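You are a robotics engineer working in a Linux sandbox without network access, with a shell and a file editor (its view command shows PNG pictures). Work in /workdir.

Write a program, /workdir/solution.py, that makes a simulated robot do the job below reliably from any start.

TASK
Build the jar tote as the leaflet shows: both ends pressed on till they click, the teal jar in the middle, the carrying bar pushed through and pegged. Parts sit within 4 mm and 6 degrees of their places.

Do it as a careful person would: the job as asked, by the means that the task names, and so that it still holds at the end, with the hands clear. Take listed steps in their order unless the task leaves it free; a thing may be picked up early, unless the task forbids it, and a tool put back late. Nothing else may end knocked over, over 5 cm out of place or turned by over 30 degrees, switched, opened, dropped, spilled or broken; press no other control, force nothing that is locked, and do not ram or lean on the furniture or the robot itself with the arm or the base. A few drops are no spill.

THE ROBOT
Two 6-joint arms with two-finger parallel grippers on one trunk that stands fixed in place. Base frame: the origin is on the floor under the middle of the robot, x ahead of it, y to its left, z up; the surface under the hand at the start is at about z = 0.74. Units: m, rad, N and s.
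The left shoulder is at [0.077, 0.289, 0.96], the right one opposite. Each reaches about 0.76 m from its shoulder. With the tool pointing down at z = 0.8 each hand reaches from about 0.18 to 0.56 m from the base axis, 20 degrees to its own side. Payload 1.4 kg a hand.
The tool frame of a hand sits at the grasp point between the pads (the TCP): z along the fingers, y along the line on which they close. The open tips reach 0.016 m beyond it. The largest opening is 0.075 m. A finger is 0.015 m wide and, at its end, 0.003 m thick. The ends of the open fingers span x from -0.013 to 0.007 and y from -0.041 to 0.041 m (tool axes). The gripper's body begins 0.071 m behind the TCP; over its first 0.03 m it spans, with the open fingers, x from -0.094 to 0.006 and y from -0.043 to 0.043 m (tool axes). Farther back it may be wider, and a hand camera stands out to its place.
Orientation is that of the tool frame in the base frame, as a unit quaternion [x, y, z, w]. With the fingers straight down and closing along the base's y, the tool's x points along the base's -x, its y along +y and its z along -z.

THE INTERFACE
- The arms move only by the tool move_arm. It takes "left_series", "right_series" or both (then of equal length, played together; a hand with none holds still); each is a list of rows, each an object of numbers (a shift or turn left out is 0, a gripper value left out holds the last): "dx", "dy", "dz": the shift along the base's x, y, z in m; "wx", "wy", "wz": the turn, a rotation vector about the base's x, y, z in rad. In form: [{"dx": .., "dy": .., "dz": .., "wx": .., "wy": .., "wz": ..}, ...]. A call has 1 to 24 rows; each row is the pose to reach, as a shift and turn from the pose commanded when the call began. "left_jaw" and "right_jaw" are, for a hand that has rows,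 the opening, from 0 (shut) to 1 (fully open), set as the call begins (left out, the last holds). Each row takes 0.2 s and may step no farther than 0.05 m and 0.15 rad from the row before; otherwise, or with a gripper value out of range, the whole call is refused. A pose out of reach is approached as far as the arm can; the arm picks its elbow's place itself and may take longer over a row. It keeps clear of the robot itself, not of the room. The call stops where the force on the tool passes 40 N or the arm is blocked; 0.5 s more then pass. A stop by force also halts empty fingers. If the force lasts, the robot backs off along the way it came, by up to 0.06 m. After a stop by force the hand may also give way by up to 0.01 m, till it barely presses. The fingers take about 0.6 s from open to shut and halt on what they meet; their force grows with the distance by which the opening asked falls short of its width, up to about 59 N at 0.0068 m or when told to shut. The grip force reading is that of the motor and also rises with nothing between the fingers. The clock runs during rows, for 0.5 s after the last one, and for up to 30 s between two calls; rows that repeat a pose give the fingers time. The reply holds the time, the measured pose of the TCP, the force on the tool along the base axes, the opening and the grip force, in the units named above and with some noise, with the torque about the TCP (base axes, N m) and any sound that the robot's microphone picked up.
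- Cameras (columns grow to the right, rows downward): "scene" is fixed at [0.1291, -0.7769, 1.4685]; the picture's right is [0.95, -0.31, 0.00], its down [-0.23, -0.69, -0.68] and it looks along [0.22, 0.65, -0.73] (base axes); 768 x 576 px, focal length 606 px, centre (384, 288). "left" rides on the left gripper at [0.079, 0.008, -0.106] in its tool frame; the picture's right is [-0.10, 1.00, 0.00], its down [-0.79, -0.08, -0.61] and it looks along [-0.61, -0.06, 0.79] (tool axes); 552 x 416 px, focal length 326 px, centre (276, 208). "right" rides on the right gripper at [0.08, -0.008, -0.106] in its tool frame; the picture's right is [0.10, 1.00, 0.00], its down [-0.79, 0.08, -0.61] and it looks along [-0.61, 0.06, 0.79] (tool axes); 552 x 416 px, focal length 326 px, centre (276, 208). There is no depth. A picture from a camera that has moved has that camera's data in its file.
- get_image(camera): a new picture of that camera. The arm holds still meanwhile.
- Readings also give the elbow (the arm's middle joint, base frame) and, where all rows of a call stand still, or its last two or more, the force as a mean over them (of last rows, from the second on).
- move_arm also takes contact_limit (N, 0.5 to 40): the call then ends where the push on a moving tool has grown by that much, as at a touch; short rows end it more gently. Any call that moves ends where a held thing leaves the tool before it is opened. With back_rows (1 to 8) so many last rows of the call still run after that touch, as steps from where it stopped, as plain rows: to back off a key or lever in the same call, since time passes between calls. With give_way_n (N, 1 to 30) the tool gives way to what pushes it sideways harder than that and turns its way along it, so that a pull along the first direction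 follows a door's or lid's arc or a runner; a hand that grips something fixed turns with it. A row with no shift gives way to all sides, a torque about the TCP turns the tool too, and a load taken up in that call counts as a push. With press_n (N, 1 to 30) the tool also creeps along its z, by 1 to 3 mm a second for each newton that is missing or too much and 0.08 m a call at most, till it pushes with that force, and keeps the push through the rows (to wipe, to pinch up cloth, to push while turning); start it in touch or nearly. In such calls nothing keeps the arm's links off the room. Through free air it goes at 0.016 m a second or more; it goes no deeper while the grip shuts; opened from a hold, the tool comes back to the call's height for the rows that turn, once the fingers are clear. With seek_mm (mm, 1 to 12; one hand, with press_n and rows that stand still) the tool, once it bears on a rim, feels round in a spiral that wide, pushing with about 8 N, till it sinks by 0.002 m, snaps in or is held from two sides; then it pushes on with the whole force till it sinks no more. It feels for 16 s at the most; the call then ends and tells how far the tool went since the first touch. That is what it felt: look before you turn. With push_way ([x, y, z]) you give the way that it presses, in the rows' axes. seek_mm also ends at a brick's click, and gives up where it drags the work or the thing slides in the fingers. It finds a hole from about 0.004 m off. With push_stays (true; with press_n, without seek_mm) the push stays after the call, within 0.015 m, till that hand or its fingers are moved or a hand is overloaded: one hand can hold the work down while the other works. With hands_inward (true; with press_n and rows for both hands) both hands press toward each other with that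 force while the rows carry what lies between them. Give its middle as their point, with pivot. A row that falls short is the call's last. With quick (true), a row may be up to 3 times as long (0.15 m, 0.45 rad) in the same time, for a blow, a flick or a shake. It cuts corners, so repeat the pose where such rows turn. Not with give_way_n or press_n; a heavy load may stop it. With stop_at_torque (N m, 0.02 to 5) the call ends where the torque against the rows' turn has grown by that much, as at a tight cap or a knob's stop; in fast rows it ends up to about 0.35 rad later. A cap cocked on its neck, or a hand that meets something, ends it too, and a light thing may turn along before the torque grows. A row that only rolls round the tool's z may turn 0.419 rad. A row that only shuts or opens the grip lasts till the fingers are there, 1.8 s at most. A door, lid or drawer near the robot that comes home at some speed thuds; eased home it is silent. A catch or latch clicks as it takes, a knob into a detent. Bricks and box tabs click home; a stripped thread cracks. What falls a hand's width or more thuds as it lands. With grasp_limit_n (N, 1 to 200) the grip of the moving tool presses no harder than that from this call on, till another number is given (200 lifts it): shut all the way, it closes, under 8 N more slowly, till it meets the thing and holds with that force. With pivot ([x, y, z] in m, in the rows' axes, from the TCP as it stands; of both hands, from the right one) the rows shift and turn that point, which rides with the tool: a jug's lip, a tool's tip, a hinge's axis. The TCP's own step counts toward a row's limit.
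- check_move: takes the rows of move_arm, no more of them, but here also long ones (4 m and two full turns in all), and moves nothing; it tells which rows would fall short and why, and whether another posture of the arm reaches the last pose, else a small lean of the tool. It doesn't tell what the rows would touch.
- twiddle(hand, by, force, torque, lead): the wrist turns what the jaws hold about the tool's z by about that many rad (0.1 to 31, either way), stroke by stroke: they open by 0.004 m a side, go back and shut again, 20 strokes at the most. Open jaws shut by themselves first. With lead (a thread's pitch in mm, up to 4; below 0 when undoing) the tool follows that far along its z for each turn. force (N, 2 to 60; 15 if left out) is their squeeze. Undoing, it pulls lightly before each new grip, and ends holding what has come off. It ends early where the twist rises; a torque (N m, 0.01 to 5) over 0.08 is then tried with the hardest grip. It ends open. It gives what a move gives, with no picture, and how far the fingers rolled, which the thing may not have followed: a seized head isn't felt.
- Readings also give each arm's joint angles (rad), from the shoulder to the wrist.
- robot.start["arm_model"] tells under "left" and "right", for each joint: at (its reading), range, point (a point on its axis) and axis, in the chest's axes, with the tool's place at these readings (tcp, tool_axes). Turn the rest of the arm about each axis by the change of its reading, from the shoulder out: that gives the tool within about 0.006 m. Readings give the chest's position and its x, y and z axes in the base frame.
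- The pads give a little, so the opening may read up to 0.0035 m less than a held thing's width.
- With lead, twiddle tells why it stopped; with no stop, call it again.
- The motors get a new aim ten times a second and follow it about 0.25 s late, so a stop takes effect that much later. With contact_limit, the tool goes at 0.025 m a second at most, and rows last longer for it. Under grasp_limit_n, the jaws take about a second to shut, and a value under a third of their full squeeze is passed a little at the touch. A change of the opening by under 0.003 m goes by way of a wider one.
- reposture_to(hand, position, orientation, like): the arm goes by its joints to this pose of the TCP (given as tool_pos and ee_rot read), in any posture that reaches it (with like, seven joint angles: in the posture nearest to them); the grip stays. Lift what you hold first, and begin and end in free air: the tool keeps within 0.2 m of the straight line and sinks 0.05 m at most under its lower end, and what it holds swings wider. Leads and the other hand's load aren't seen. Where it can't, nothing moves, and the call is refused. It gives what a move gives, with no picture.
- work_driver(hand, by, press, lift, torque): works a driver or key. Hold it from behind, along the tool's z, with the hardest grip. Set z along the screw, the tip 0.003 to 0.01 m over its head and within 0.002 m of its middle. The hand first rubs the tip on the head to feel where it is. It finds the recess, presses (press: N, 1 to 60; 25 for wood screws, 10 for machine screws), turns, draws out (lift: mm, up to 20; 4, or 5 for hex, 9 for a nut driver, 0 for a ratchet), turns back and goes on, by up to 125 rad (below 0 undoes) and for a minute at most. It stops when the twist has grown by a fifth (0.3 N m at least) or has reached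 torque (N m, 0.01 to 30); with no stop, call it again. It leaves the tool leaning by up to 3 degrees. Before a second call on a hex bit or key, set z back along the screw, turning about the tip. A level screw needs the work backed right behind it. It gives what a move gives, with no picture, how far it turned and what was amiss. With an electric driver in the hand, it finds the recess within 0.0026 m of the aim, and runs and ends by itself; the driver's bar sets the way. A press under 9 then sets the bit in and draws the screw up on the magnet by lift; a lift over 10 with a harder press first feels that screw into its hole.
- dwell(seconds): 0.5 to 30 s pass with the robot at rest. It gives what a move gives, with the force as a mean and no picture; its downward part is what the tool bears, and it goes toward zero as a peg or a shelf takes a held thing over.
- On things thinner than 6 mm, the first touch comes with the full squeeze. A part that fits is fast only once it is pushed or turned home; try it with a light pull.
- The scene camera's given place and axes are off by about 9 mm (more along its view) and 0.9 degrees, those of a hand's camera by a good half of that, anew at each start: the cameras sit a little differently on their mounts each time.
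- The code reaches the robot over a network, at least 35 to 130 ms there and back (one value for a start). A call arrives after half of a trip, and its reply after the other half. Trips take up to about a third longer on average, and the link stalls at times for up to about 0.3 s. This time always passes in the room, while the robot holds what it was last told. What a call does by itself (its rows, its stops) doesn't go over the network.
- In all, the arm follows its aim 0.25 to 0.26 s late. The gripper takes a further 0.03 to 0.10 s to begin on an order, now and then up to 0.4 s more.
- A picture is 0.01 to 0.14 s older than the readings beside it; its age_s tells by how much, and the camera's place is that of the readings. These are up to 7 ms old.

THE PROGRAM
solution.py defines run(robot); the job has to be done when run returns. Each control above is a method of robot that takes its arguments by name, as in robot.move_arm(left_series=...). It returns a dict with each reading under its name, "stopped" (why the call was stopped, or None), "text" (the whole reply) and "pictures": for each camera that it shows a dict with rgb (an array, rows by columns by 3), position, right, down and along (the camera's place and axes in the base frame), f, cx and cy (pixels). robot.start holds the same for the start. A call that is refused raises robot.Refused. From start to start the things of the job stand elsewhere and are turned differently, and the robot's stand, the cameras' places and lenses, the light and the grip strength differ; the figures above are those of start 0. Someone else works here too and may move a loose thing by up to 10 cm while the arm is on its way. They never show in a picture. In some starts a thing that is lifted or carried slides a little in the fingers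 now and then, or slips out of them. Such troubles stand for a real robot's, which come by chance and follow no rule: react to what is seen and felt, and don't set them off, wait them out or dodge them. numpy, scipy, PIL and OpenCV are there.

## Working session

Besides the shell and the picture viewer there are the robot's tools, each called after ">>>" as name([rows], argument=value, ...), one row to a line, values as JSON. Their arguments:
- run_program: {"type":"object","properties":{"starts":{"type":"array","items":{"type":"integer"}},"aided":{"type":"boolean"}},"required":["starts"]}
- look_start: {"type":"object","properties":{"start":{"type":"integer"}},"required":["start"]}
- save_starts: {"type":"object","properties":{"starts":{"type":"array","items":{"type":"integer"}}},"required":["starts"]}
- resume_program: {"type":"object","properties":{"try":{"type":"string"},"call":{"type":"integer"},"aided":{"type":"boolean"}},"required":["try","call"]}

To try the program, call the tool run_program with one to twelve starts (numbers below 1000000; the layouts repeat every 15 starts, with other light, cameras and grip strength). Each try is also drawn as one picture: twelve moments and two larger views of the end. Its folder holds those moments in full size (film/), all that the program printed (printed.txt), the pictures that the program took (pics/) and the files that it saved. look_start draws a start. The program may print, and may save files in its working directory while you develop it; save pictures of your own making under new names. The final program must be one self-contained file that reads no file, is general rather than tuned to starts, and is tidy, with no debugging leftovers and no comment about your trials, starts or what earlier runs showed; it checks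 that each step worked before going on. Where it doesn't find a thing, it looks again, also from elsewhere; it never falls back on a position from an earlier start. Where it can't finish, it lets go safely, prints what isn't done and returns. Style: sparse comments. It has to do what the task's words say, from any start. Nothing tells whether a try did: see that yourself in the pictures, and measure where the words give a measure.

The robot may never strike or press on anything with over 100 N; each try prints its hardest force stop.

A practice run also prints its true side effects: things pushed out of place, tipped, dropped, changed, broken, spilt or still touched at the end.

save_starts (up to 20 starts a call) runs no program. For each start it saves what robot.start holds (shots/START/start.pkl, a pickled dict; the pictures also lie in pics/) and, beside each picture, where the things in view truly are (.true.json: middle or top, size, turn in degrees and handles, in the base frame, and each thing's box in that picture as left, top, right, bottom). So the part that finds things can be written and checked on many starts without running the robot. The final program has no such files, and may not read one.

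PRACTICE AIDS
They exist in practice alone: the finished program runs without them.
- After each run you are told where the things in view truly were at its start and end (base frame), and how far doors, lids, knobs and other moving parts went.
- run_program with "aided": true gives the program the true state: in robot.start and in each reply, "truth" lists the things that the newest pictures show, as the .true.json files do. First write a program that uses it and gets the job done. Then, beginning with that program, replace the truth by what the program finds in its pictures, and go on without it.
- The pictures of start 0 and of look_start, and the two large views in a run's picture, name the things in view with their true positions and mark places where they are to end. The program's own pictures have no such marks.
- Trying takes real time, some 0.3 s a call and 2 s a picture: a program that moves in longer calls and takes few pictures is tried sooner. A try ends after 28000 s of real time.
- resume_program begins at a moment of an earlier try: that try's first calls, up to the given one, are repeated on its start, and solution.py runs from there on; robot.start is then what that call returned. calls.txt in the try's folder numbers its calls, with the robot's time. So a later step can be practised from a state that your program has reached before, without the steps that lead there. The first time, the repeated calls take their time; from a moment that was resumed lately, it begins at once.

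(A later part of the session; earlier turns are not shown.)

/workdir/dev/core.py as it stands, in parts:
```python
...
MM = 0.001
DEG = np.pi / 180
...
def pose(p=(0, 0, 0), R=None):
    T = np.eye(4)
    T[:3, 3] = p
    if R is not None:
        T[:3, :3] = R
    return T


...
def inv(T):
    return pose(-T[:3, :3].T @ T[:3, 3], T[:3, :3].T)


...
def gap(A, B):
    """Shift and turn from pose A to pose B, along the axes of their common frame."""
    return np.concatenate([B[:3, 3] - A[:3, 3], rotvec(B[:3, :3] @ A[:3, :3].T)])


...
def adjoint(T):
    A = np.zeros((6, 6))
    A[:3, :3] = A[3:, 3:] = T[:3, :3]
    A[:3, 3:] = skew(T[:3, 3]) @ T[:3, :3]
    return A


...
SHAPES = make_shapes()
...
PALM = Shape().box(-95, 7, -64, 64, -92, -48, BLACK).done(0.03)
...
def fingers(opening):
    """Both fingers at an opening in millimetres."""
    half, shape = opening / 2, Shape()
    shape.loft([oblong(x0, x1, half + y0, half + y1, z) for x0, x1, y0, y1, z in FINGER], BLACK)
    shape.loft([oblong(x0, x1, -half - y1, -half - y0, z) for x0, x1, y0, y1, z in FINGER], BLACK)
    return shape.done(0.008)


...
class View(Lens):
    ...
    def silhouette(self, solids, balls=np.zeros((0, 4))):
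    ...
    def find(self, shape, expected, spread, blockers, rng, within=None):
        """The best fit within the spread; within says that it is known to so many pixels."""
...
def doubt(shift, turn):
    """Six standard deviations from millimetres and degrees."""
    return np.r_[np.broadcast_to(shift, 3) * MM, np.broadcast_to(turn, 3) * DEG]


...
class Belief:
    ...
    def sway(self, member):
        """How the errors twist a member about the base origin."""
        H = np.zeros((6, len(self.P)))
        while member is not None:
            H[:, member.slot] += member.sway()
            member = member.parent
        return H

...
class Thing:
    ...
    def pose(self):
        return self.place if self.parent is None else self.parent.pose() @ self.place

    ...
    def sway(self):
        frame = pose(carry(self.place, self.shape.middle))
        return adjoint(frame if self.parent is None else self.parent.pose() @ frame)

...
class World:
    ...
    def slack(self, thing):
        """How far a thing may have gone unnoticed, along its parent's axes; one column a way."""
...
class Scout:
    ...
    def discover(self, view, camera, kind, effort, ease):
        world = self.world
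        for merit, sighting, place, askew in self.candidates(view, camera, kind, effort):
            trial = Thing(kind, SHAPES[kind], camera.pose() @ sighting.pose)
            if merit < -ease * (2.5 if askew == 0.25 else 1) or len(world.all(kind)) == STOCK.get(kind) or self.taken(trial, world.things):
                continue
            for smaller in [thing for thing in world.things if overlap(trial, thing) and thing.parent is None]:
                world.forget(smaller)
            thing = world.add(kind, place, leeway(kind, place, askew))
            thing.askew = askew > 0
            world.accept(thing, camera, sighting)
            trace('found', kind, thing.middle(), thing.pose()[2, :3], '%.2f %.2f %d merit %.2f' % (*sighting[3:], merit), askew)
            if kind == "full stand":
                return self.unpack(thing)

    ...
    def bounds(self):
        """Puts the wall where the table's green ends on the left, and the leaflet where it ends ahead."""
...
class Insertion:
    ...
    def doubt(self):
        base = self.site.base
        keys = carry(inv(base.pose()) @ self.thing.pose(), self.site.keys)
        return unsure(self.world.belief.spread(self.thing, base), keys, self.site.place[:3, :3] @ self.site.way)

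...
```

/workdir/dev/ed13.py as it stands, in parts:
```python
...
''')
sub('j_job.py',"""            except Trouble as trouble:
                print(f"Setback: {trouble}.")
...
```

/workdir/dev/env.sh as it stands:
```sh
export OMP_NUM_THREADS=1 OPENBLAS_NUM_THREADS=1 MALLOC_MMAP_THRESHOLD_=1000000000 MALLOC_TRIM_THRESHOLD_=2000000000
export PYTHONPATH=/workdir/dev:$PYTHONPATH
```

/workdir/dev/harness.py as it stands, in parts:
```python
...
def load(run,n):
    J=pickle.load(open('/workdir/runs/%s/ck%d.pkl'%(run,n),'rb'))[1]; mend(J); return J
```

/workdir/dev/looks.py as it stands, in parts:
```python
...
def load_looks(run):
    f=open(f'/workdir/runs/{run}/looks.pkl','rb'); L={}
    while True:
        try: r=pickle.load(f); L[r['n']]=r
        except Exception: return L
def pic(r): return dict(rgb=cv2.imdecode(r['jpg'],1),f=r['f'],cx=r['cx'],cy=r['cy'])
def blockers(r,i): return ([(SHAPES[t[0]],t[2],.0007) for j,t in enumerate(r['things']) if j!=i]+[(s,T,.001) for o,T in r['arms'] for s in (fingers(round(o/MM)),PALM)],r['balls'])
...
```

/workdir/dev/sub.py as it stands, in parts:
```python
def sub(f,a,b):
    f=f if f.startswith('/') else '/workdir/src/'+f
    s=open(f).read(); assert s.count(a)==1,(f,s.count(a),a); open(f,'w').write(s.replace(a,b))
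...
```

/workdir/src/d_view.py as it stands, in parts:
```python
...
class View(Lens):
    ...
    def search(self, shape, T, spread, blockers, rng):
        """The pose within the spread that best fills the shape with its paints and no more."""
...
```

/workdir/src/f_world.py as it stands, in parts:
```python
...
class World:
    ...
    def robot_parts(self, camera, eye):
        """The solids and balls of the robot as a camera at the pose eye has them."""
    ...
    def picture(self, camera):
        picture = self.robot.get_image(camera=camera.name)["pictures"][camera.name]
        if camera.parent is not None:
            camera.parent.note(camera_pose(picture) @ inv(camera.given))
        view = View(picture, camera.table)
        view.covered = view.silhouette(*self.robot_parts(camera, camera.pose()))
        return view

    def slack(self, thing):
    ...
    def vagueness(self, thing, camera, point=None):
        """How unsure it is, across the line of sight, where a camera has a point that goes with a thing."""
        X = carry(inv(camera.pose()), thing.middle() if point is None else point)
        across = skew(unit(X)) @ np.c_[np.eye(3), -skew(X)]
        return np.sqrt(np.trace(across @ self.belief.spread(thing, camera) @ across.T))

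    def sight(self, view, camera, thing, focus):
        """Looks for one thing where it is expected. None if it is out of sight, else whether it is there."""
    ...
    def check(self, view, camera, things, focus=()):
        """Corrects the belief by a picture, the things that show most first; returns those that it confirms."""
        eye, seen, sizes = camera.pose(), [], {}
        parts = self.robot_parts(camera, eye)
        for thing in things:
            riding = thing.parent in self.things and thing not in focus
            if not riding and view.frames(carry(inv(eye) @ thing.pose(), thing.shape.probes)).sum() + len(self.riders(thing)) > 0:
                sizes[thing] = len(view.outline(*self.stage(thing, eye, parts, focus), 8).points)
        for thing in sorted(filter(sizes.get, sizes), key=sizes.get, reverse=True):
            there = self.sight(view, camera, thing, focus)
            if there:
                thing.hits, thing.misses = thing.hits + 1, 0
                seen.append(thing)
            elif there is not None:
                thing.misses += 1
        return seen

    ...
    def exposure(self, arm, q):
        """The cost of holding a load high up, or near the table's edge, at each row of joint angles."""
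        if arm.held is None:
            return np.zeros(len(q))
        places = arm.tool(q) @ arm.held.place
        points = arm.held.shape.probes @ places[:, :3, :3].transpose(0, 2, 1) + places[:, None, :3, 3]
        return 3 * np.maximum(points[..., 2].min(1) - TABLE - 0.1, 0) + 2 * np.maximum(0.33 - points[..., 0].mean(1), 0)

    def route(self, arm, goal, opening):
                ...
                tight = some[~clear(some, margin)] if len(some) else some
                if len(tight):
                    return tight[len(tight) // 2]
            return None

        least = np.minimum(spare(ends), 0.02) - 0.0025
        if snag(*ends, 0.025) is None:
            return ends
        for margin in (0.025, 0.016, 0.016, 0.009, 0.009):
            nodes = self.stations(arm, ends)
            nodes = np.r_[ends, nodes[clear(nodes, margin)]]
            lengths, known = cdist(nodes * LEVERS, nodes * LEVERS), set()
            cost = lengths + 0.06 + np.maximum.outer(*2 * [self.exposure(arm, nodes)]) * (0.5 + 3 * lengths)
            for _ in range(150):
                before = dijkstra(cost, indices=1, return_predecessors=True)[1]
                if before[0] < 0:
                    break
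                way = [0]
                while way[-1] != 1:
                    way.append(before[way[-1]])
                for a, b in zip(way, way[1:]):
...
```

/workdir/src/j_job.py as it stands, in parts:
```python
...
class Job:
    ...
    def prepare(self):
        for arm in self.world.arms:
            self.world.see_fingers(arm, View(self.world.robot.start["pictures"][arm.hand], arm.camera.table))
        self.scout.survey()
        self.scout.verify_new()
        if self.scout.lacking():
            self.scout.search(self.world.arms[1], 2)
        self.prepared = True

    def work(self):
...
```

View /workdir/dev/m1.png

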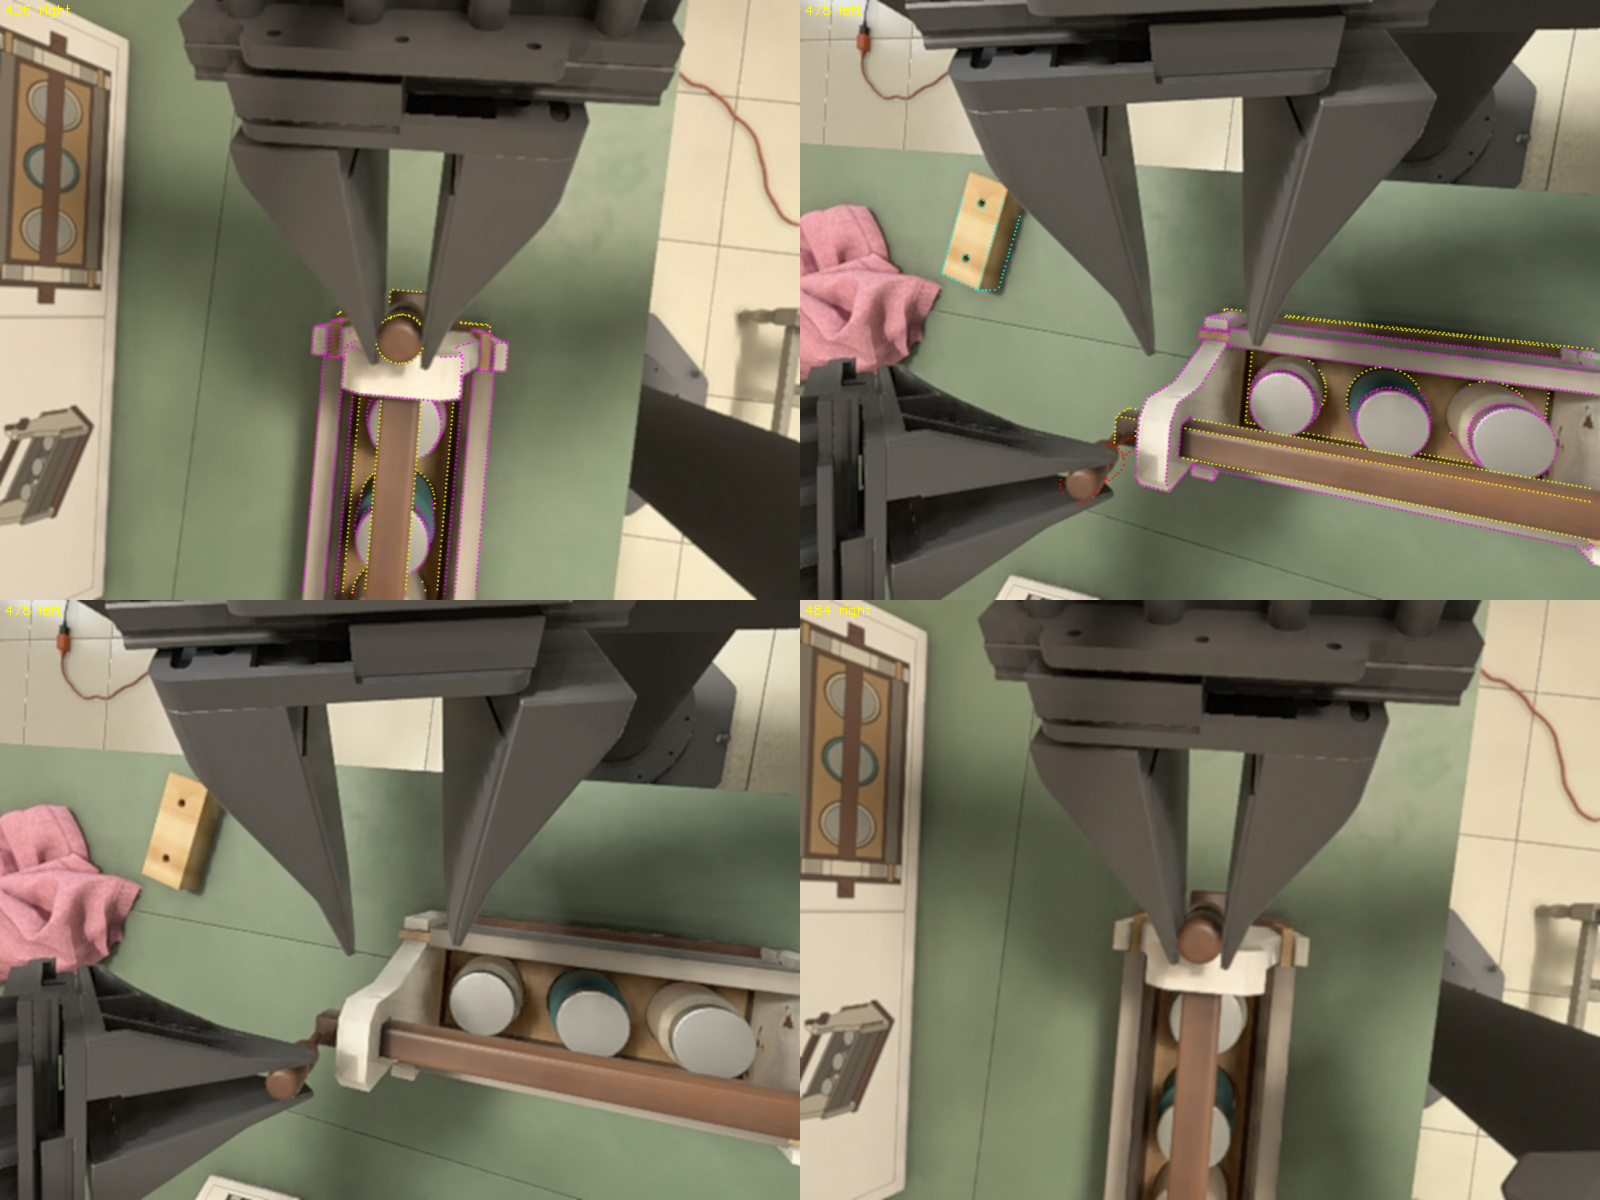

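```bash
cd /workdir/dev; . ./env.sh; python looks.py 034_start216 560 478:0.38,0.75,0.1 478p:0.38,0.75,0.1 455 432 413:0.5,0.55,0.1 413b:0.5,0.55,0.1 413p:0.5,0.55,0.1 409:0.5,0.6,0.15 409p:0.5,0.6,0.15;  cat ../src/d_view.py
```

```text
# ---------------------------------------------------------------- pictures

# Log colours are mixed into a magenta-green tone, a blue-orange tone and a brightness.
TONES = np.array([[1, -1.75, 0.75], [-0.75, -0.25, 1], [0, 1, 0]], np.float32)
# Each paint's tones against the table's, then how far they stray.
PAINTS = np.array([(0, 0, -0.1, 0.07, 0.09, 1.6), (0.37, -0.35, -0.6, 0.11, 0.22, 1.0),
                   (0.2, -0.43, -0.1, 0.09, 0.22, 1.1), (0.22, -0.03, 0.4, 0.12, 0.2, 0.9),
                   (0.24, 0, -0.1, 0.1, 0.17, 0.9), (-0.35, 0.45, -0.4, 0.2, 0.25, 1.2),
                   (0.26, 0.08, -0.9, 0.1, 0.17, 0.8)], np.float32)
# Being too dark counts less against a paint than being too bright.
SHADOW = 0.6
GRID = np.dstack(np.meshgrid(np.arange(0.2, 0.9, 0.01), np.arange(-0.7, 0.75, 0.01), TABLE))


def likeness(tones, paint):
    miss = (tones - PAINTS[paint, :3]) / PAINTS[paint, 3:]
    shade = np.maximum(miss[..., 2], -SHADOW * miss[..., 2])
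    return 1 / (1 + (miss[..., 0] ** 2 + miss[..., 1] ** 2 + shade ** 2) ** 3)


def camera_pose(picture):
    axes = np.c_[picture["right"], picture["down"], picture["along"]]
    return pose(picture["position"], Rotation.from_matrix(axes).as_matrix())


class Lens:
    """Sees shapes, given in the camera's frame, past the solids and balls that stand in the way."""

    def __init__(self, picture):
        self.f = picture["f"]
        self.centre = np.array([picture["cx"], picture["cy"]]) - 0.5
        self.size = np.array(picture["rgb"].shape[1::-1])

    def project(self, X):
        return X[..., :2] * (self.f / np.maximum(X[..., 2:], 1e-3)) + self.centre

    def rays(self, u):
        return np.c_[(u - self.centre) / self.f, np.ones(len(u))]

    def frames(self, X, border=4):
        u = self.project(X)
        return (X[..., 2] > 0.03) & (u > border).all(-1) & (u < self.size - 1 - border).all(-1)

    def sees(self, X, blockers):
        solids, balls = blockers
        seen = self.frames(X)
        for shape, T, grow in solids:
            if seen.any():
                back = inv(T)
                seen[seen] = ~shape.hides(back[:3, 3], carry(back, X[seen]), grow)
        if len(balls) and seen.any():
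            depth = norm(X[seen])[:, None]
            along = np.clip(X[seen] / depth @ balls[:, :3].T, 0, depth)
            closest = along ** 2 - 2 * along * (X[seen] / depth @ balls[:, :3].T) + norm(balls[:, :3]) ** 2
            seen[seen] = (closest > balls[:, 3] ** 2).all(1)
        return seen

    def outline(self, shape, T, blockers, spacing=3.0):
        """Points along the visible edges, with the way that leads outward in the picture."""
        sight = inv(T)[:3, 3] - shape.start
        left, right = (sight * shape.left).sum(1) > 0, (sight * shape.right).sum(1) > 0
        a, d = carry(T, shape.start), shape.step @ T[:3, :3].T
        shown = ((left != right) | (shape.sharp & left)) & self.frames(a + d / 2, -30)
        length = np.minimum(norm(self.project(a + d) - self.project(a)), 80) * shown
        count = np.diff(np.floor(np.cumsum(np.r_[0, length]) / spacing)).astype(int)
        edge = np.repeat(np.arange(len(count)), count)
        share = (np.arange(len(edge)) - np.repeat(np.cumsum(count) - count, count) + 0.5) / count[edge]
        points = shape.start[edge] + share[:, None] * shape.step[edge]
        seen = self.sees(carry(T, points), (blockers[0] + [(shape, T, -0.3 * MM)], blockers[1]))
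        edge, points = edge[seen], points[seen]
        across, rim, bevel = unit(np.cross(a[edge], d[edge])), (left != right)[edge], shape.bevel[edge]
        outward = shape.left[edge] + shape.right[edge]
        across *= np.where((across @ T[:3, :3] * outward).sum(1) < 0, -1, 1)[:, None]
        bulge = np.where(rim[:, None], across @ T[:3, :3], unit(outward))
        points += bevel[:, None] * (bulge - outward)
        return Outline(points, unit(across[:, :2]), shape.paint[edge], rim, shape.group[edge], bevel)

    def whole(self, shape, T):
        """How many rim points a shape would have with nothing in the way and no frame."""
        sight = inv(T)[:3, 3] - shape.start
        rim = ((sight * shape.left).sum(1) > 0) != ((sight * shape.right).sum(1) > 0)
        rim[rim] = ~shape.hides(inv(T)[:3, 3], (shape.start + shape.step / 2)[rim], -0.3 * MM)
        ends = self.project(carry(T, np.array([shape.start, shape.start + shape.step])[:, rim]))
        return norm(ends[1] - ends[0]).sum() / 3 + 1

    def slopes(self, outline, T):
        """How far each point moves along its normal, in pixels, for a twist of the shape."""
        X = carry(T, outline.points)
        way = np.c_[outline.normal, -(outline.normal * X[:, :2]).sum(1) / X[:, 2]] * self.f / X[:, 2:]
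        return np.c_[way, np.cross(X, way)]

    def trust(self, outline, T):
        """One over each point's variance; the points of one edge share part of their error."""
        vague = 0.08 * MM + outline.bevel * np.where(outline.rim, 0.05, 0.5)
        shared = np.hypot(0.15, vague * self.f / carry(T, outline.points)[:, 2])
        crowd = np.bincount(outline.group)[outline.group]
        return np.where(outline.rim, 1, 0.4) / (0.4 ** 2 + crowd * shared ** 2)

    def evidence(self, outline, T, shares, misses=0):
        """The information on the shape's twist, and the pull on it. Light and blur may swell the whole rim a little."""
        slopes, trust = np.c_[self.slopes(outline, T), outline.rim], self.trust(outline, T)
        information, pull = slopes.T * (trust * shares) @ slopes, slopes.T @ (trust * misses)
        swell = np.hypot(0.25, 0.05 * MM * self.f / carry(T, outline.points)[:, 2].mean())
        lever = information[:6, 6] / (information[6, 6] + swell ** -2)
        return information[:6, :6] - np.outer(lever, information[6, :6]), pull[:6] - lever * pull[6]


Outline = namedtuple("Outline", "points normal paint rim group bevel")
Sighting = namedtuple("Sighting", "pose information pull support colour count", defaults=(0, 0, 0, 0, 0))


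def tones_of(rgb):
    return cv2.transform(cv2.log(rgb + 8), TONES)


def table_tone(picture):
    """The tones of the table, which is the greenest wide thing in the middle of the work area."""
    lens, X = Lens(picture), carry(inv(camera_pose(picture)), GRID[35:105, 4:36])
    columns, rows = lens.project(X[lens.frames(X)]).astype(int).T
    tones = tones_of(cv2.blur(picture["rgb"].astype(np.float32), (3, 3)))[rows, columns]
    return np.median(tones[tones[:, 0] < np.percentile(tones[:, 0], 15) + 0.07], 0)


class View(Lens):
    def __init__(self, picture, table):
        super().__init__(picture)
        self.rgb = cv2.GaussianBlur(picture["rgb"].astype(np.float32), (0, 0), 0.6)
        self.tones = tones_of(self.rgb) - table
        sample = self.tones[::4, ::4].reshape(-1, 3)
        green = (abs(sample) < (0.07, 0.12, 1)).all(1)
        if green.mean() > 0.1:
            self.tones -= np.clip(np.median(sample[green], 0), (-0.03, -0.03, -0.3), (0.03, 0.03, 0.3))
        self.covered = np.zeros(self.size[::-1], np.uint8)
        self.maps = {}

    def sample(self, image, u):
        flat_u = u.reshape(len(u), -1, 2).astype(np.float32)
        found = cv2.remap(image, flat_u, None, cv2.INTER_LINEAR, borderMode=cv2.BORDER_REPLICATE)
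        return found.reshape(u.shape[:-1] + image.shape[2:])

    def silhouette(self, solids, balls=np.zeros((0, 4))):
        mask = np.zeros(self.size[::-1], np.uint8)
        for shape, T, _ in solids:
            for points, _ in shape.lumps:
                X = carry(T, points)
                if X[:, 2].min() > 0.015:
                    cv2.fillConvexPoly(mask, cv2.convexHull(self.project(X).astype(np.int32)), 1)
        for ball in balls[balls[:, 2] > 1.2 * balls[:, 3]]:
            radius = self.f * ball[3] * norm(ball[:3]) / ball[2] ** 2
            cv2.circle(mask, tuple(int(c) for c in self.project(ball[:3])), int(radius), 1, -1)
        return cv2.dilate(mask, np.ones((5, 5)))

    def paint_map(self, paint, blur):
        """Half-size map of a paint; what the robot covers, and the frame, count as undecided."""
        if (paint, blur) not in self.maps:
            if blur:
                found = cv2.GaussianBlur(self.paint_map(paint, 0), (0, 0), blur / 2)
            else:
                found = np.where(self.covered[::2, ::2], np.float32(0.3), likeness(self.tones[::2, ::2], paint))
            found[[0, -1]] = found[:, [0, -1]] = 0.3
            self.maps[paint, blur] = found
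        return self.maps[paint, blur]

    def painted(self, u, paints, blur):
        """How well each pixel place shows the paint of its column."""
        shown = np.zeros(u.shape[:2], np.float32)
        for paint in np.unique(paints):
            shown[:, paints == paint] = self.sample(self.paint_map(paint, blur), u[:, paints == paint] / 2)
        return shown

    def faces(self, shape, T, blockers, most=250):
        X = carry(T, shape.dots)
        front = np.nonzero((shape.normals @ T[:3, :3].T * X).sum(1) < -0.2 * norm(X))[0]
        front = front[self.frames(X[front])][:most]
        return front[self.sees(X[front], (blockers[0] + [(shape, T, -0.3 * MM)], blockers[1]))]

    def search(self, shape, T, spread, blockers, rng):
        """The pose within the spread that best fills the shape with its paints and no more."""
        root = np.linalg.cholesky(spread + 1e-12 * np.eye(6))
        mean, scatter, first = np.zeros(6), 1.5 * np.eye(6), T
        for blur, tries in ((8, 600), (8, 250), (4, 200), (4, 200), (2, 150), (2, 150), (1, 150)):
            if blur != 1 and tries != 250:
                outline, faces = self.outline(shape, T, blockers, 5), self.faces(shape, T, blockers, 60)
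                rim = rng.permutation(np.nonzero(outline.rim)[0])[:90]
                if len(rim) < 6 or len(faces) < 3:
                    return T
                X = carry(first, np.r_[outline.points[rim], shape.dots[faces]])
                normal, paints = outline.normal[rim], outline.paint[rim]
            draws = mean + rng.standard_normal((tries, 6)) @ np.linalg.cholesky(scatter).T
            v, w = np.hsplit(draws @ root.T, 2)
            u = self.project(X @ Rotation.from_rotvec(w).as_matrix().transpose(0, 2, 1)
                             + (v + np.cross(w, v) / 2)[:, None])
            edge, off = u[:, :len(rim)], (1 + 0.6 * blur) * normal
            score = (self.painted(u[:, len(rim):], shape.dot_paint[faces], blur).mean(1) - 0.002 * (draws ** 2).sum(1)
                     + (self.painted(edge - off, paints, blur) - 1.5 * self.painted(edge + off, paints, blur)).mean(1))
            best = draws[np.argsort(-score)[:16]]
            mean, scatter = best[:6].mean(0), 1.3 * np.cov(best.T) + 0.15 * scatter
            T = screw(root @ mean) @ first
        return T

    def edges(self, u, outline, reach):
        """The three likeliest edges along each point's normal: their offsets and weights."""
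        offsets = np.arange(-reach - 2, reach + 2.1, 0.5)
        line = u[:, None] + offsets[:, None] * outline.normal[:, None]
        aside = outline.normal[:, None, ::-1] * (1, -1)
        profile = sum(self.sample(self.rgb, line + k * aside) for k in (-1, 0, 1)) / 3
        slope = norm(profile[:, 5:-3] - profile[:, 3:-5])
        contrast = slope / (profile[:, 4:-4].mean(2) + 40)
        alike = likeness(self.sample(self.tones, line), outline.paint[:, None])
        inner, outer = alike[:, :-8], alike[:, 8:]
        fitting = np.where(outline.rim[:, None], inner * (1 - 0.5 * outer), inner * outer)
        weight = np.clip((contrast - 0.015) / 0.06, 0, 1) * (0.25 + 0.75 * fitting)
        before, peak, after = slope[:, :-2], slope[:, 1:-1], slope[:, 2:]
        weight = weight[:, 1:-1] * (peak > before) * (peak >= after)
        exact = offsets[5:-5] + 0.25 * (before - after) / np.minimum(before - 2 * peak + after, -1e-6)
        best = np.argsort(-weight, 1)[:, :3]
        return np.take_along_axis(exact, best, 1), np.take_along_axis(weight, best, 1)

    def align(self, shape, T, expected, spread, blockers):
        """Lays the shape's edges on the picture's, starting from T."""
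        for reach, widths in ((5, (2.5, 2, 1.5, 1.2, 1)), (2.5, (0.9, 0.7, 0.7, 0.6))):
            outline = self.outline(shape, T, blockers)
            if outline.rim.sum() < 8:
                return Sighting(T)
            u = self.project(carry(T, outline.points))
            offsets, weights = self.edges(u, outline, reach)
            for width in widths:
                misses = offsets - ((self.project(carry(T, outline.points)) - u) * outline.normal).sum(1)[:, None]
                odds = weights * np.exp(-0.5 * (misses / width) ** 2)
                share = odds / (odds.sum(1, keepdims=True) + 0.12)
                information, pull = self.evidence(outline, T, share.sum(1), (share * misses).sum(1))
                step = np.linalg.solve(np.eye(6) + spread @ information, spread @ pull - unscrew(T @ inv(expected)))
                T = screw(step) @ T
        faces = self.faces(shape, T, blockers)
        colour = 0.5
        if len(faces) > 5:
            paints = shape.dot_paint[faces]
            alike = likeness(self.sample(self.tones, self.project(carry(T, shape.dots[faces]))), paints)
            counts = np.bincount(paints)
            colour = np.exp(np.average(np.log((np.bincount(paints, alike) + 0.5) / (counts + 1)), weights=counts ** 0.5))
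        support = share.sum(1)[outline.rim].mean() / 0.85
        return Sighting(T, information, pull - information @ step, support, colour, outline.rim.sum())

    def find(self, shape, expected, spread, blockers, rng, within=None):
        """The best fit within the spread; within says that it is known to so many pixels."""
        outline = self.outline(shape, expected, blockers, 8)
        if outline.rim.sum() < 4:
            return Sighting(expected)
        slopes = self.slopes(outline, expected)
        squares = slopes.T @ slopes / len(slopes)
        scope = spread if within is None else np.linalg.solve(np.eye(6) + spread @ squares / within ** 2, spread)
        found = self.align(shape, expected, expected, spread, blockers)
        if np.trace(squares @ scope) > 2 ** 2:
            start = self.search(shape, expected, (scope + scope.T) / 2, blockers, rng)
            other = self.align(shape, start, expected, spread, blockers)
            if other.support + other.colour > found.support + found.colour and other.count > 0.5 * found.count:
                found = other
        return found

    def guesses(self, shape, rest, eye, seeds, rng):
        """Places on the table, best first, where a shape lying at rest would show as the seed pixels do."""
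        upward = np.nonzero(shape.normals @ rest[2, :3] > -0.5)[0]
        kinds, counts = np.unique(shape.dot_paint[upward], return_counts=True)
        weights = counts ** 0.5 / (counts ** 0.5).sum()
        some = np.concatenate([upward[shape.dot_paint[upward] == paint][:int(56 * weight)]
                               for paint, weight in zip(kinds, weights)])
        dots, normals, paints = carry(rest, shape.dots[some]), shape.normals[some] @ rest[:3, :3].T, shape.dot_paint[some]
        groups = paints[:, None] == kinds
        corners = carry(rest, shape.corners)
        low, high = corners.min(0), corners.max(0)
        shares = np.linspace(low, high, 6)
        halo = np.array([(x, y, 0, way) for y, way in ((low[1], -1), (high[1], 1)) for x in shares[:, 0]]
                        + [(x, y, way, 0) for x, way in ((low[0], -1), (high[0], 1)) for y in shares[1::3, 1]])
        outward = halo[:, 2:] @ (1, 1j)
        halo = halo[:, :2] @ (1, 1j) + 0.006 * outward
        back, overhead, half = inv(eye), eye[0, 3] + 1j * eye[1, 3], seeds[::2, ::2].astype(np.float32)

        def pixels(xy, z):
            return self.project(carry(back, np.dstack([xy.real, xy.imag, np.broadcast_to(TABLE + z, xy.shape)])))

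        def showing(u, wanted, blur, otherwise):
            known = 1 - self.sample(half, u / 2)
            return self.painted(u, wanted, blur) * (1 - known) + otherwise * known

        def rate(at, yaw, blur, lenience):
            turn = np.exp(1j * yaw)[:, None]
            xy, ring = at[:, None] + turn * (dots[:, :2] @ (1, 1j)), at[:, None] + turn * halo
            facing = (((overhead - xy) * (turn * (normals[:, :2] @ (1, 1j))).conj()).real
                      + (eye[2, 3] - TABLE - dots[:, 2]) * normals[:, 2]) > 0.15 * abs(overhead - xy)
            behind = ((ring - overhead) * (turn * outward).conj()).real > 0
            shown = (showing(pixels(xy, dots[:, 2]), paints, blur, 0.25) * facing) @ groups
            inside = (((shown + 0.1) / (1.0 * facing @ groups + 0.3) + lenience) ** weights).prod(1) - lenience
            around = showing(pixels(ring, min(high[2], 0.06) * behind), np.full(len(halo), GREEN), blur, 0.5)
            return inside * (0.4 + around.mean(1))

        at = yaw = np.zeros(0)
        for paint in np.unique(paints[dots[:, 2] < low[2] + 0.045]):
            odds = (self.paint_map(paint, 2) ** 2 * half).ravel().astype(float)
            if odds.sum() > 4:
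                count = int((4000 if shape.radius > 0.05 else 1200) * np.mean(paints == paint))
                rows, columns = np.divmod(rng.choice(len(odds), count, p=odds / odds.sum()), half.shape[1])
                rays = self.rays(2.0 * np.c_[columns, rows]) @ eye[:3, :3].T
                dot, turn = rng.choice(dots[paints == paint], count), rng.uniform(-np.pi, np.pi, count)
                spot = overhead + rays[:, :2] @ (1, 1j) * (TABLE + dot[:, 2] - eye[2, 3]) / rays[:, 2]
                at, yaw = np.r_[at, spot - np.exp(1j * turn) * (dot[:, :2] @ (1, 1j))], np.r_[yaw, turn]
        if not len(at):
            return []
        for blur, step, most in ((4, 0.1, 24), (4, 0.06, 24), (2, 0.04, 12), (2, 0.02, 10), (2, 0, 10)):
            score, best = rate(at, yaw, blur, 2 * step), []
            while len(best) < most and score.max() > 0.12:
                best.append(score.argmax())
                score[abs(at - at[best[-1]]) + 0.3 * shape.radius * abs(wrap(yaw - yaw[best[-1]], np.pi)) < 0.025] = 0
            if not best or not step:
                return [flat(at[i].real, at[i].imag, TABLE, yaw[i]) @ rest for i in best]
            jolt = rng.normal(size=(3, 50, len(best))) * step * (np.arange(50) > 0)[:, None]
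            sizes = high - low + 0.04
            at = (at[best] + np.exp(1j * yaw[best]) * (jolt[0] * sizes[0] + 1j * jolt[1] * sizes[1])).ravel()
            yaw = (yaw[best] + jolt[2] * 0.08 / shape.radius).ravel()
```

View /workdir/dev/m1.png

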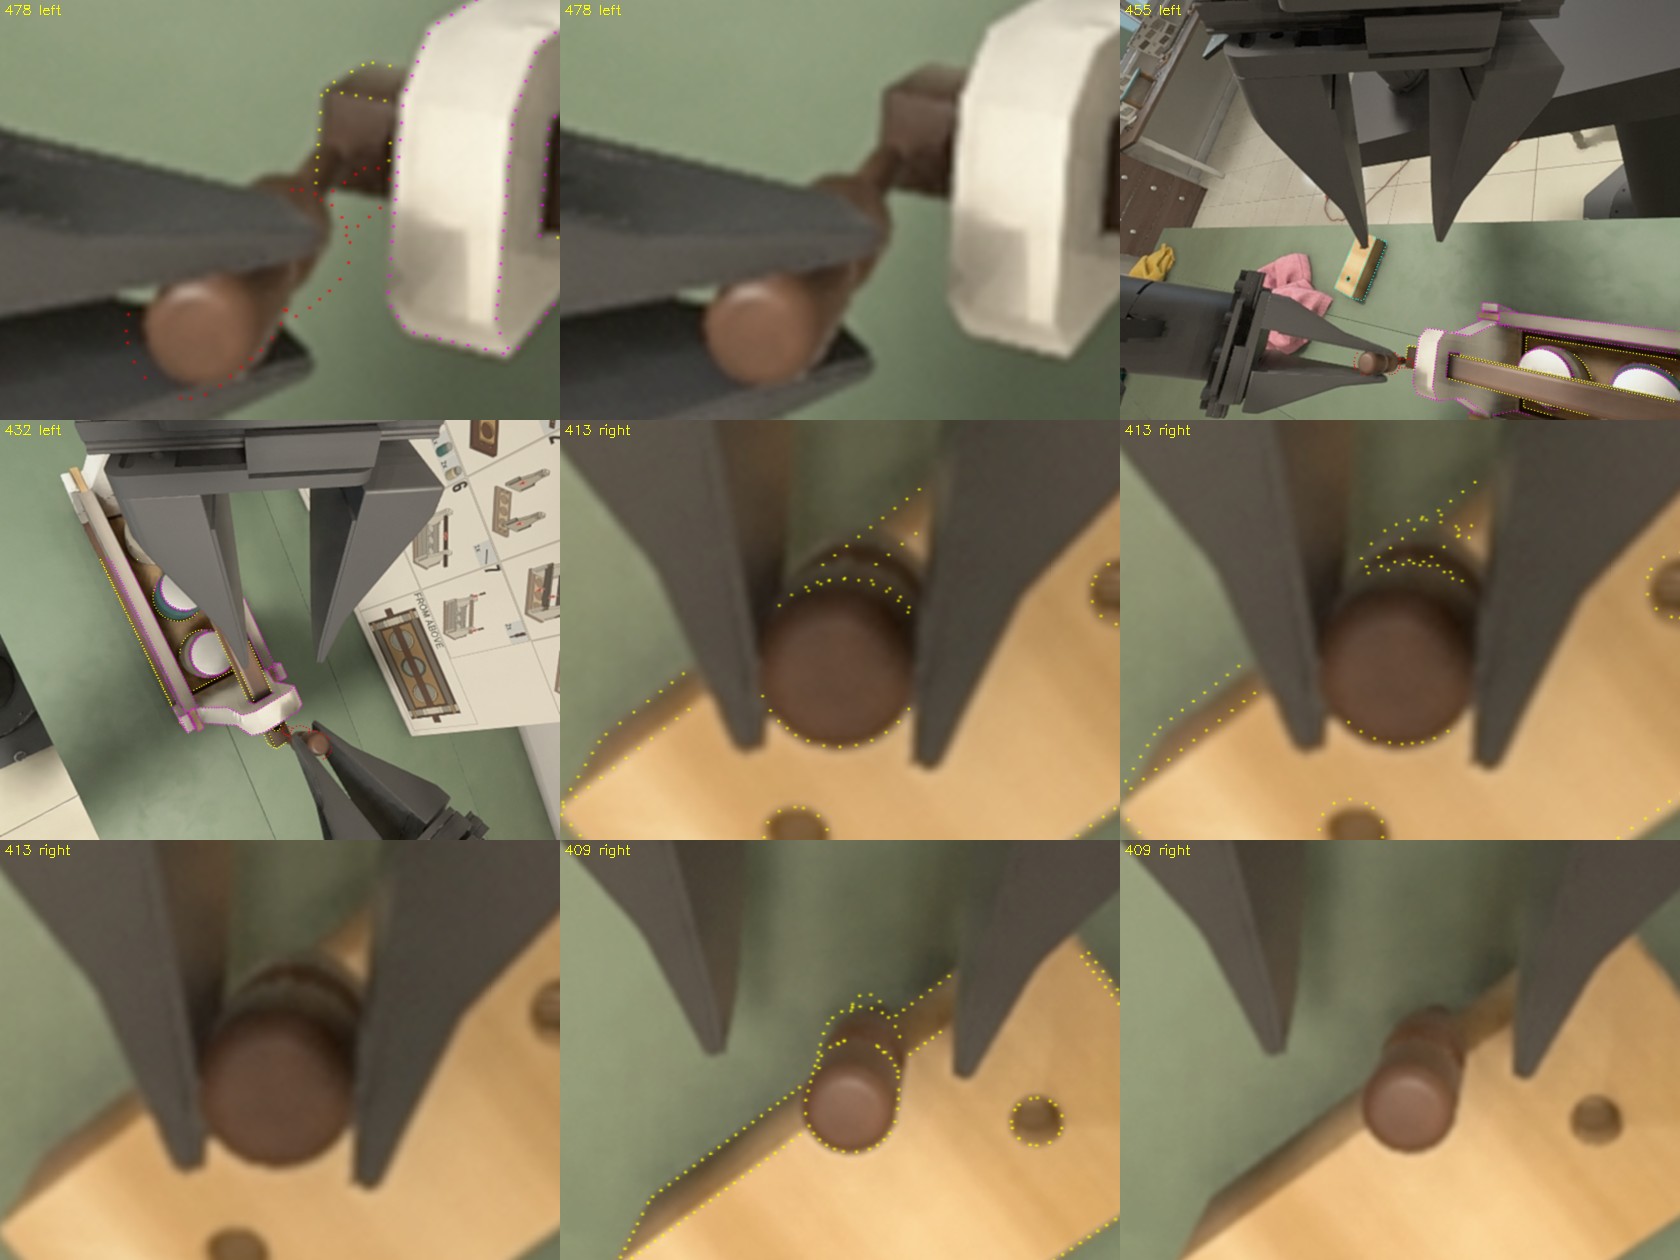

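```bash
cd /workdir/dev; . ./env.sh; cat > t_wide.py <<'E'
from looks import *
from harness import load
import core
run='034_start216'; L=load_looks(run); J=load(run,413); w=J.world
peg=w.arms[1].held; slack0=w.slack(peg); S=peg.sway(); A=w.arms[1].pose()
local=adjoint(inv(A))@S@slack0
rng=np.random.default_rng(0)
for n in (432,455,478):
    r=L[n]; v=View(pic(r),w.arms[0].camera.table)
    i=[k for k,t in enumerate(r['things']) if t[0]=='peg' and t[4]][0]; T=r['things'][i][2]; tool=r['arms'][1][1]
    base=adjoint(T)@np.diag(doubt(.5,.3)); 
    for scale in (1,1,2,2,2,3,3,3):
        sl=scale*adjoint(tool)@local
        f=v.find(SHAPES['peg'],T,base@base.T+sl@sl.T,blockers(r,i),rng)
        print(n,scale,'%.2f %.2f %d'%f[3:],(gap(inv(tool)@T,inv(tool)@f.pose)/np.repeat([MM,DEG],3)).round(1))
E
python t_wide.py; grep -c "wide peg" ../runs/03[34]_*/live.txt; grep "wide peg" ../runs/03[34]_*/live.txt | cut -c1-150
```

```text
432 1 0.80 0.86 27 [ -8.5  -0.3  -3.3   0.1 -11.3  -0.1]
432 1 0.84 0.86 27 [ -8.7  -0.2  -3.1   0.1 -11.1  -0.1]
432 2 0.75 0.85 27 [ -7.1   0.6  -6.5  -1.3 -14.4  -1.6]
432 2 0.85 0.86 25 [ -7.4   0.5  -6.4  -1.1 -14.4  -1.4]
432 2 0.76 0.86 26 [ -7.3   0.3  -6.5  -1.1 -14.6  -1.1]
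432 3 0.87 0.82 26 [ -6.8   0.5  -6.9  -1.4 -14.7  -1.8]
432 3 0.86 0.85 24 [ -7.1   0.5  -6.4  -1.3 -14.3  -1.5]
432 3 0.83 0.86 27 [ -7.3   0.6  -6.5  -1.5 -14.4  -1. ]
455 1 0.70 0.80 31 [ -9.3  -0.1  -8.3   0.3 -18.2   0.4]
455 1 0.69 0.82 35 [ -6.8  -0.1  -7.8  -0.4 -18.8  -0.5]
455 2 0.66 0.87 38 [ -8.4   0.6 -10.4  -1.  -22.2  -1.3]
455 2 0.75 0.66 36 [ -7.8  -0.4  -5.    0.5 -15.4   0.6]
455 2 0.77 0.84 28 [ -8.9   1.1 -10.1  -0.7 -20.6  -1.3]
455 3 0.73 0.64 41 [ -2.8  -0.8  -7.1  -0.1 -15.6  -0. ]
455 3 0.83 0.77 28 [ -2.3  -0.5  -8.4  -0.9 -18.5  -0.9]
455 3 0.78 0.84 34 [ -9.5   0.8  -9.8  -0.3 -20.4  -1. ]
478 1 0.94 0.85 33 [ -8.5  -0.7  -3.4   0.4 -11.4   0.5]
478 1 0.96 0.85 30 [ -8.2  -0.9  -3.7   0.5 -11.7   0.6]
478 2 0.94 0.85 33 [ -8.2  -0.9  -3.6   0.5 -11.5   0.6]
478 2 0.98 0.85 37 [ -8.4  -0.9  -3.6   0.4 -11.6   0.7]
478 2 0.95 0.84 38 [ -8.2  -1.   -3.8   0.6 -11.8   0.9]
478 3 0.95 0.85 31 [ -8.3  -0.9  -3.4   0.6 -11.3   0.8]
478 3 0.62 0.86 51 [  1.5  -1.   17.7   1.1 -72.8  -1.1]
478 3 0.60 0.85 19 [-20.7  -0.4  29.2   0.8 -51.5  -0.1]
../runs/033_start202/live.txt:0
../runs/033_start208/live.txt:0
../runs/033_start209/live.txt:1
../runs/033_start210/live.txt:0
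../runs/033_start211/live.txt:0
../runs/033_start212/live.txt:0
../runs/033_start213/live.txt:0
../runs/033_start214/live.txt:0
../runs/034_start211/live.txt:0
../runs/034_start214/live.txt:0
../runs/034_start215/live.txt:0
../runs/034_start216/live.txt:2
../runs/034_start217/live.txt:0
../runs/034_start218/live.txt:0
../runs/034_start219/live.txt:0
../runs/034_start220/live.txt:0
../runs/034_start221/live.txt:0
../runs/034_start222/live.txt:0
../runs/033_start209/live.txt:[374 t751 c91]    wide peg 0.29 80 -> 1.00 75 [-0.5  2.2  0.1  0.1 -0.5 -0.2]
../runs/034_start216/live.txt:[413 t765 c75]    wide peg 0.65 36 -> 0.96 31 [  2.3 -10.3  -6.   13.8   2.7   0.7]
../runs/034_start216/live.txt:[545 t1007 c99]    wide peg 0.48 133 -> 0.87 122 [-1.7 -2.8  4.   0.4 -2.1 -2.4]
```

```bash
cd /workdir/dev; . ./env.sh; cat > t_wide.py <<'E'
from looks import *
from harness import load
import core
run='034_start216'; L=load_looks(run); J=load(run,413); w=J.world
peg=w.arms[1].held; slack0=w.slack(peg); S=peg.sway(); A=w.arms[1].pose()
local=adjoint(inv(A))@S@slack0
rng=np.random.default_rng(0); ims=[]
for n in (432,455,478):
  for cov in (0,1):
    r=L[n]; v=View(pic(r),w.arms[0].camera.table)
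    if cov: v.covered=v.silhouette([(s,T,.001) for o,T in r['arms'] for s in (fingers(round(o/MM)),PALM)],r['balls']); ims.append((pic(r)['rgb']*(1-.5*v.covered[...,None])).astype(np.uint8))
    i=[k for k,t in enumerate(r['things']) if t[0]=='peg' and t[4]][0]; T=r['things'][i][2]; tool=r['arms'][1][1]
    base=adjoint(T)@np.diag(doubt(.5,.3)); out=[]
    for scale in (1,1,1,1,2,2,2,2):
        sl=scale*adjoint(tool)@local
        f=v.find(SHAPES['peg'],T,base@base.T+sl@sl.T,blockers(r,i),rng)
        out.append('%.2f/%d/%.0f'%(f.support,f.count,gap(inv(tool)@T,inv(tool)@f.pose)[4]/DEG))
    print(n,cov,*out)
cv2.imwrite('m1.png',np.hstack(ims)[::-1,::-1,::-1])
E
python t_wide.py; grep -n "covered" ../src/*.py
```

```text
432 0 0.80/27/-11 0.84/27/-11 0.81/27/-11 0.84/26/-11 0.87/26/-12 0.86/26/-14 0.75/25/-14 0.85/24/-14
432 1 0.48/34/0 0.50/29/-5 0.50/30/-3 0.48/34/0 0.55/30/-1 0.49/31/1 0.50/31/-2 0.49/31/1
455 0 0.67/32/-18 0.75/29/-19 0.78/31/-18 0.76/27/-18 0.82/30/-19 0.70/36/-21 0.72/33/-20 0.70/37/-21
455 1 0.68/39/-21 0.83/35/-15 0.89/33/-14 0.74/31/-21 0.67/31/-34 0.69/33/-35 0.69/33/-35 0.66/36/-35
478 0 0.96/32/-12 0.97/32/-12 0.96/30/-12 0.93/31/-11 0.94/33/-12 0.94/35/-11 0.97/32/-12 0.97/33/-11
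478 1 0.53/37/-3 0.53/37/-3 0.53/37/-3 0.53/37/-3 0.49/30/0 0.55/24/-55 0.49/30/0 0.49/30/0
../src/d_view.py:133:        self.covered = np.zeros(self.size[::-1], np.uint8)
../src/d_view.py:159:                found = np.where(self.covered[::2, ::2], np.float32(0.3), likeness(self.tones[::2, ::2], paint))
../src/f_world.py:124:        view.covered = view.silhouette(*self.robot_parts(camera, camera.pose()))
../src/g_find.py:64:        return cv2.resize(area.astype(np.uint8), tuple(view.size)) * (1 - view.covered) * (1 - known)
```

```bash
cd /workdir/dev; . ./env.sh; cp -r ../src ../src_034; cat > ed14.py <<'E'
from sub import *
sub('f_world.py','''        view = View(picture, camera.table)
        view.covered = view.silhouette(*self.robot_parts(camera, camera.pose()))
        return view
''','''        view, eye = View(picture, camera.table), camera.pose()
        loads = [(arm.held.shape, inv(eye) @ arm.held.pose(), 0) for arm in self.arms if arm.held and arm is not camera.parent]
        view.covered = view.silhouette(*self.robot_parts(camera, eye)) * (1 - view.silhouette(loads, margin=14))
        return view
''')
sub('d_view.py','def silhouette(self, solids, balls=np.zeros((0, 4))):','def silhouette(self, solids, balls=np.zeros((0, 4)), margin=2):')
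sub('d_view.py','return cv2.dilate(mask, np.ones((5, 5)))','return cv2.dilate(mask, np.ones((2 * margin + 1, 2 * margin + 1)))')
sub('f_world.py','''        for thing in sorted(filter(sizes.get, sizes), key=sizes.get, reverse=True):
            there = self.sight(view, camera, thing, focus)
            if there:
                thing.hits, thing.misses = thing.hits + 1, 0
                seen.append(thing)
            elif there is not None:
''','''        queue = sorted(filter(sizes.get, sizes), key=sizes.get, reverse=True)
        vague = {thing for thing in queue if self.vagueness(thing, camera) > 0.008}
        while queue:
            thing = queue.pop(0)
            there = self.sight(view, camera, thing, focus)
            if there:
                thing.hits, thing.misses = thing.hits + 1, 0
                seen.append(thing)
            elif thing in vague and queue:
                # It gets a second turn once the others have told how the camera stands.
                vague.remove(thing)
                queue.append(thing)
            elif there is not None:
''')
sub('f_world.py','for margin in (0.025, 0.016, 0.016, 0.009, 0.009):','for margin, care in ((0.025, 1), (0.025, 0.3), (0.016, 0.3), (0.016, 0), (0.009, 0), (0.009, 0)):')
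sub('f_world.py','np.maximum.outer(*2 * [self.exposure(arm, nodes)]) * (0.5 + 3 * lengths)','care * np.maximum.outer(*2 * [self.exposure(arm, nodes)]) * (0.5 + 3 * lengths)')
sub('j_job.py','''            self.scout.search(self.world.arms[1], 2)
        self.prepared''','''            self.scout.search(self.world.arms[1], 2)
            self.scout.bounds()
        self.prepared''')
E
python ed14.py; python build.py; python - <<'E'
import re
s=open('/workdir/dev/t_wide.py').read()
s=s.replace("r['balls']); ims","r['balls'])*(1-v.silhouette([(t[0] and SHAPES[t[0]],t[2],0) for t in r['things'] if t[0]=='peg' and t[4]],margin=14)); ims")
open('/workdir/dev/t_wide.py','w').write(s)
E
python t_wide.py; cat t_low.py; grep -n "no way" ../runs/034*/live.txt
```

```text
2602 lines
432 0 0.80/27/-11 0.84/27/-11 0.81/27/-11 0.84/26/-11 0.87/26/-12 0.86/26/-14 0.75/25/-14 0.85/24/-14
432 1 0.81/27/-11 0.84/28/-11 0.83/27/-11 0.83/28/-11 0.86/25/-15 0.83/28/-12 0.82/27/-14 0.82/24/-14
455 0 0.77/29/-19 0.65/29/-20 0.71/29/-19 0.69/32/-19 0.81/36/-15 0.78/32/-19 0.73/30/-19 0.80/29/-18
455 1 0.70/34/-20 0.81/29/-19 0.69/29/-19 0.76/27/-20 0.73/32/-18 0.68/33/-19 0.71/43/-17 0.78/31/-18
478 0 0.94/33/-11 0.94/31/-11 0.97/31/-11 0.97/30/-12 0.97/32/-11 0.97/34/-11 0.96/38/-12 0.95/32/-12
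478 1 0.93/33/-11 0.93/32/-12 0.93/33/-11 0.94/33/-11 0.98/29/-12 0.95/30/-11 0.97/32/-11 0.94/33/-12
import sys,glob,time
from harness import *
import core; core.trace=lambda *a:None
rows=[]; t0=time.process_time()
for run in sys.argv[1:]:
    for ck in sorted(int(f.split('ck')[-1][:-4]) for f in glob.glob('/workdir/runs/%s/ck*.pkl'%run)):
        J=load(run,ck); w=J.world; arms=[a for a in w.arms if a.held and not a.held.site and a.opening>.004]
        if not arms or not J.open_steps(): continue
        arm=arms[0]; sites=J.open_steps()[0]
        if sites[0].kind!=arm.held.kind: continue
        costs=[placing(w,arm,s).min() for s in sites]
        if np.isinf(min(costs)): continue
        site=sites[np.argmin(costs)]; ins=Insertion(J.fitter,arm,site)
        way=w.route(arm,arm.solve(ins.tool(site.hover)),arm.opening)
        if way is None: continue
        path=np.concatenate([np.linspace(a,b,12) for a,b in zip(way,way[1:])]); T=arm.tool(path)@arm.held.place
        h=np.array([lowest(arm.held.shape,t)-TABLE for t in T]); x=np.array([carry(t,arm.held.shape.middle)[0] for t in T])
        rows.append((arm.held.kind,len(way),h.max(),h[-1],x.min(),min(x[0],x[-1]),norm(np.diff(way,axis=0)*LEVERS).sum()))
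for k in ('end','slat','jar','teal jar','bar','peg'):
    a=np.array([r[1:] for r in rows if r[0]==k]); print(k,len(a),'nodes %.1f'%a[:,0].mean(),'top',np.percentile(a[:,1],[50,80,100])*100,'end %.0f'%(100*a[:,2].mean()),'x in',np.percentile(a[:,4]-a[:,3],[50,80,100])*100,'len %.2f'%a[:,5].mean())
print(time.process_time()-t0)
../runs/034_start214/live.txt:325:[322 t617 c80] TROUBLE no way for the right arm
../runs/034_start222/live.txt:136:[116 t214 c32] TROUBLE no way for the left arm
```

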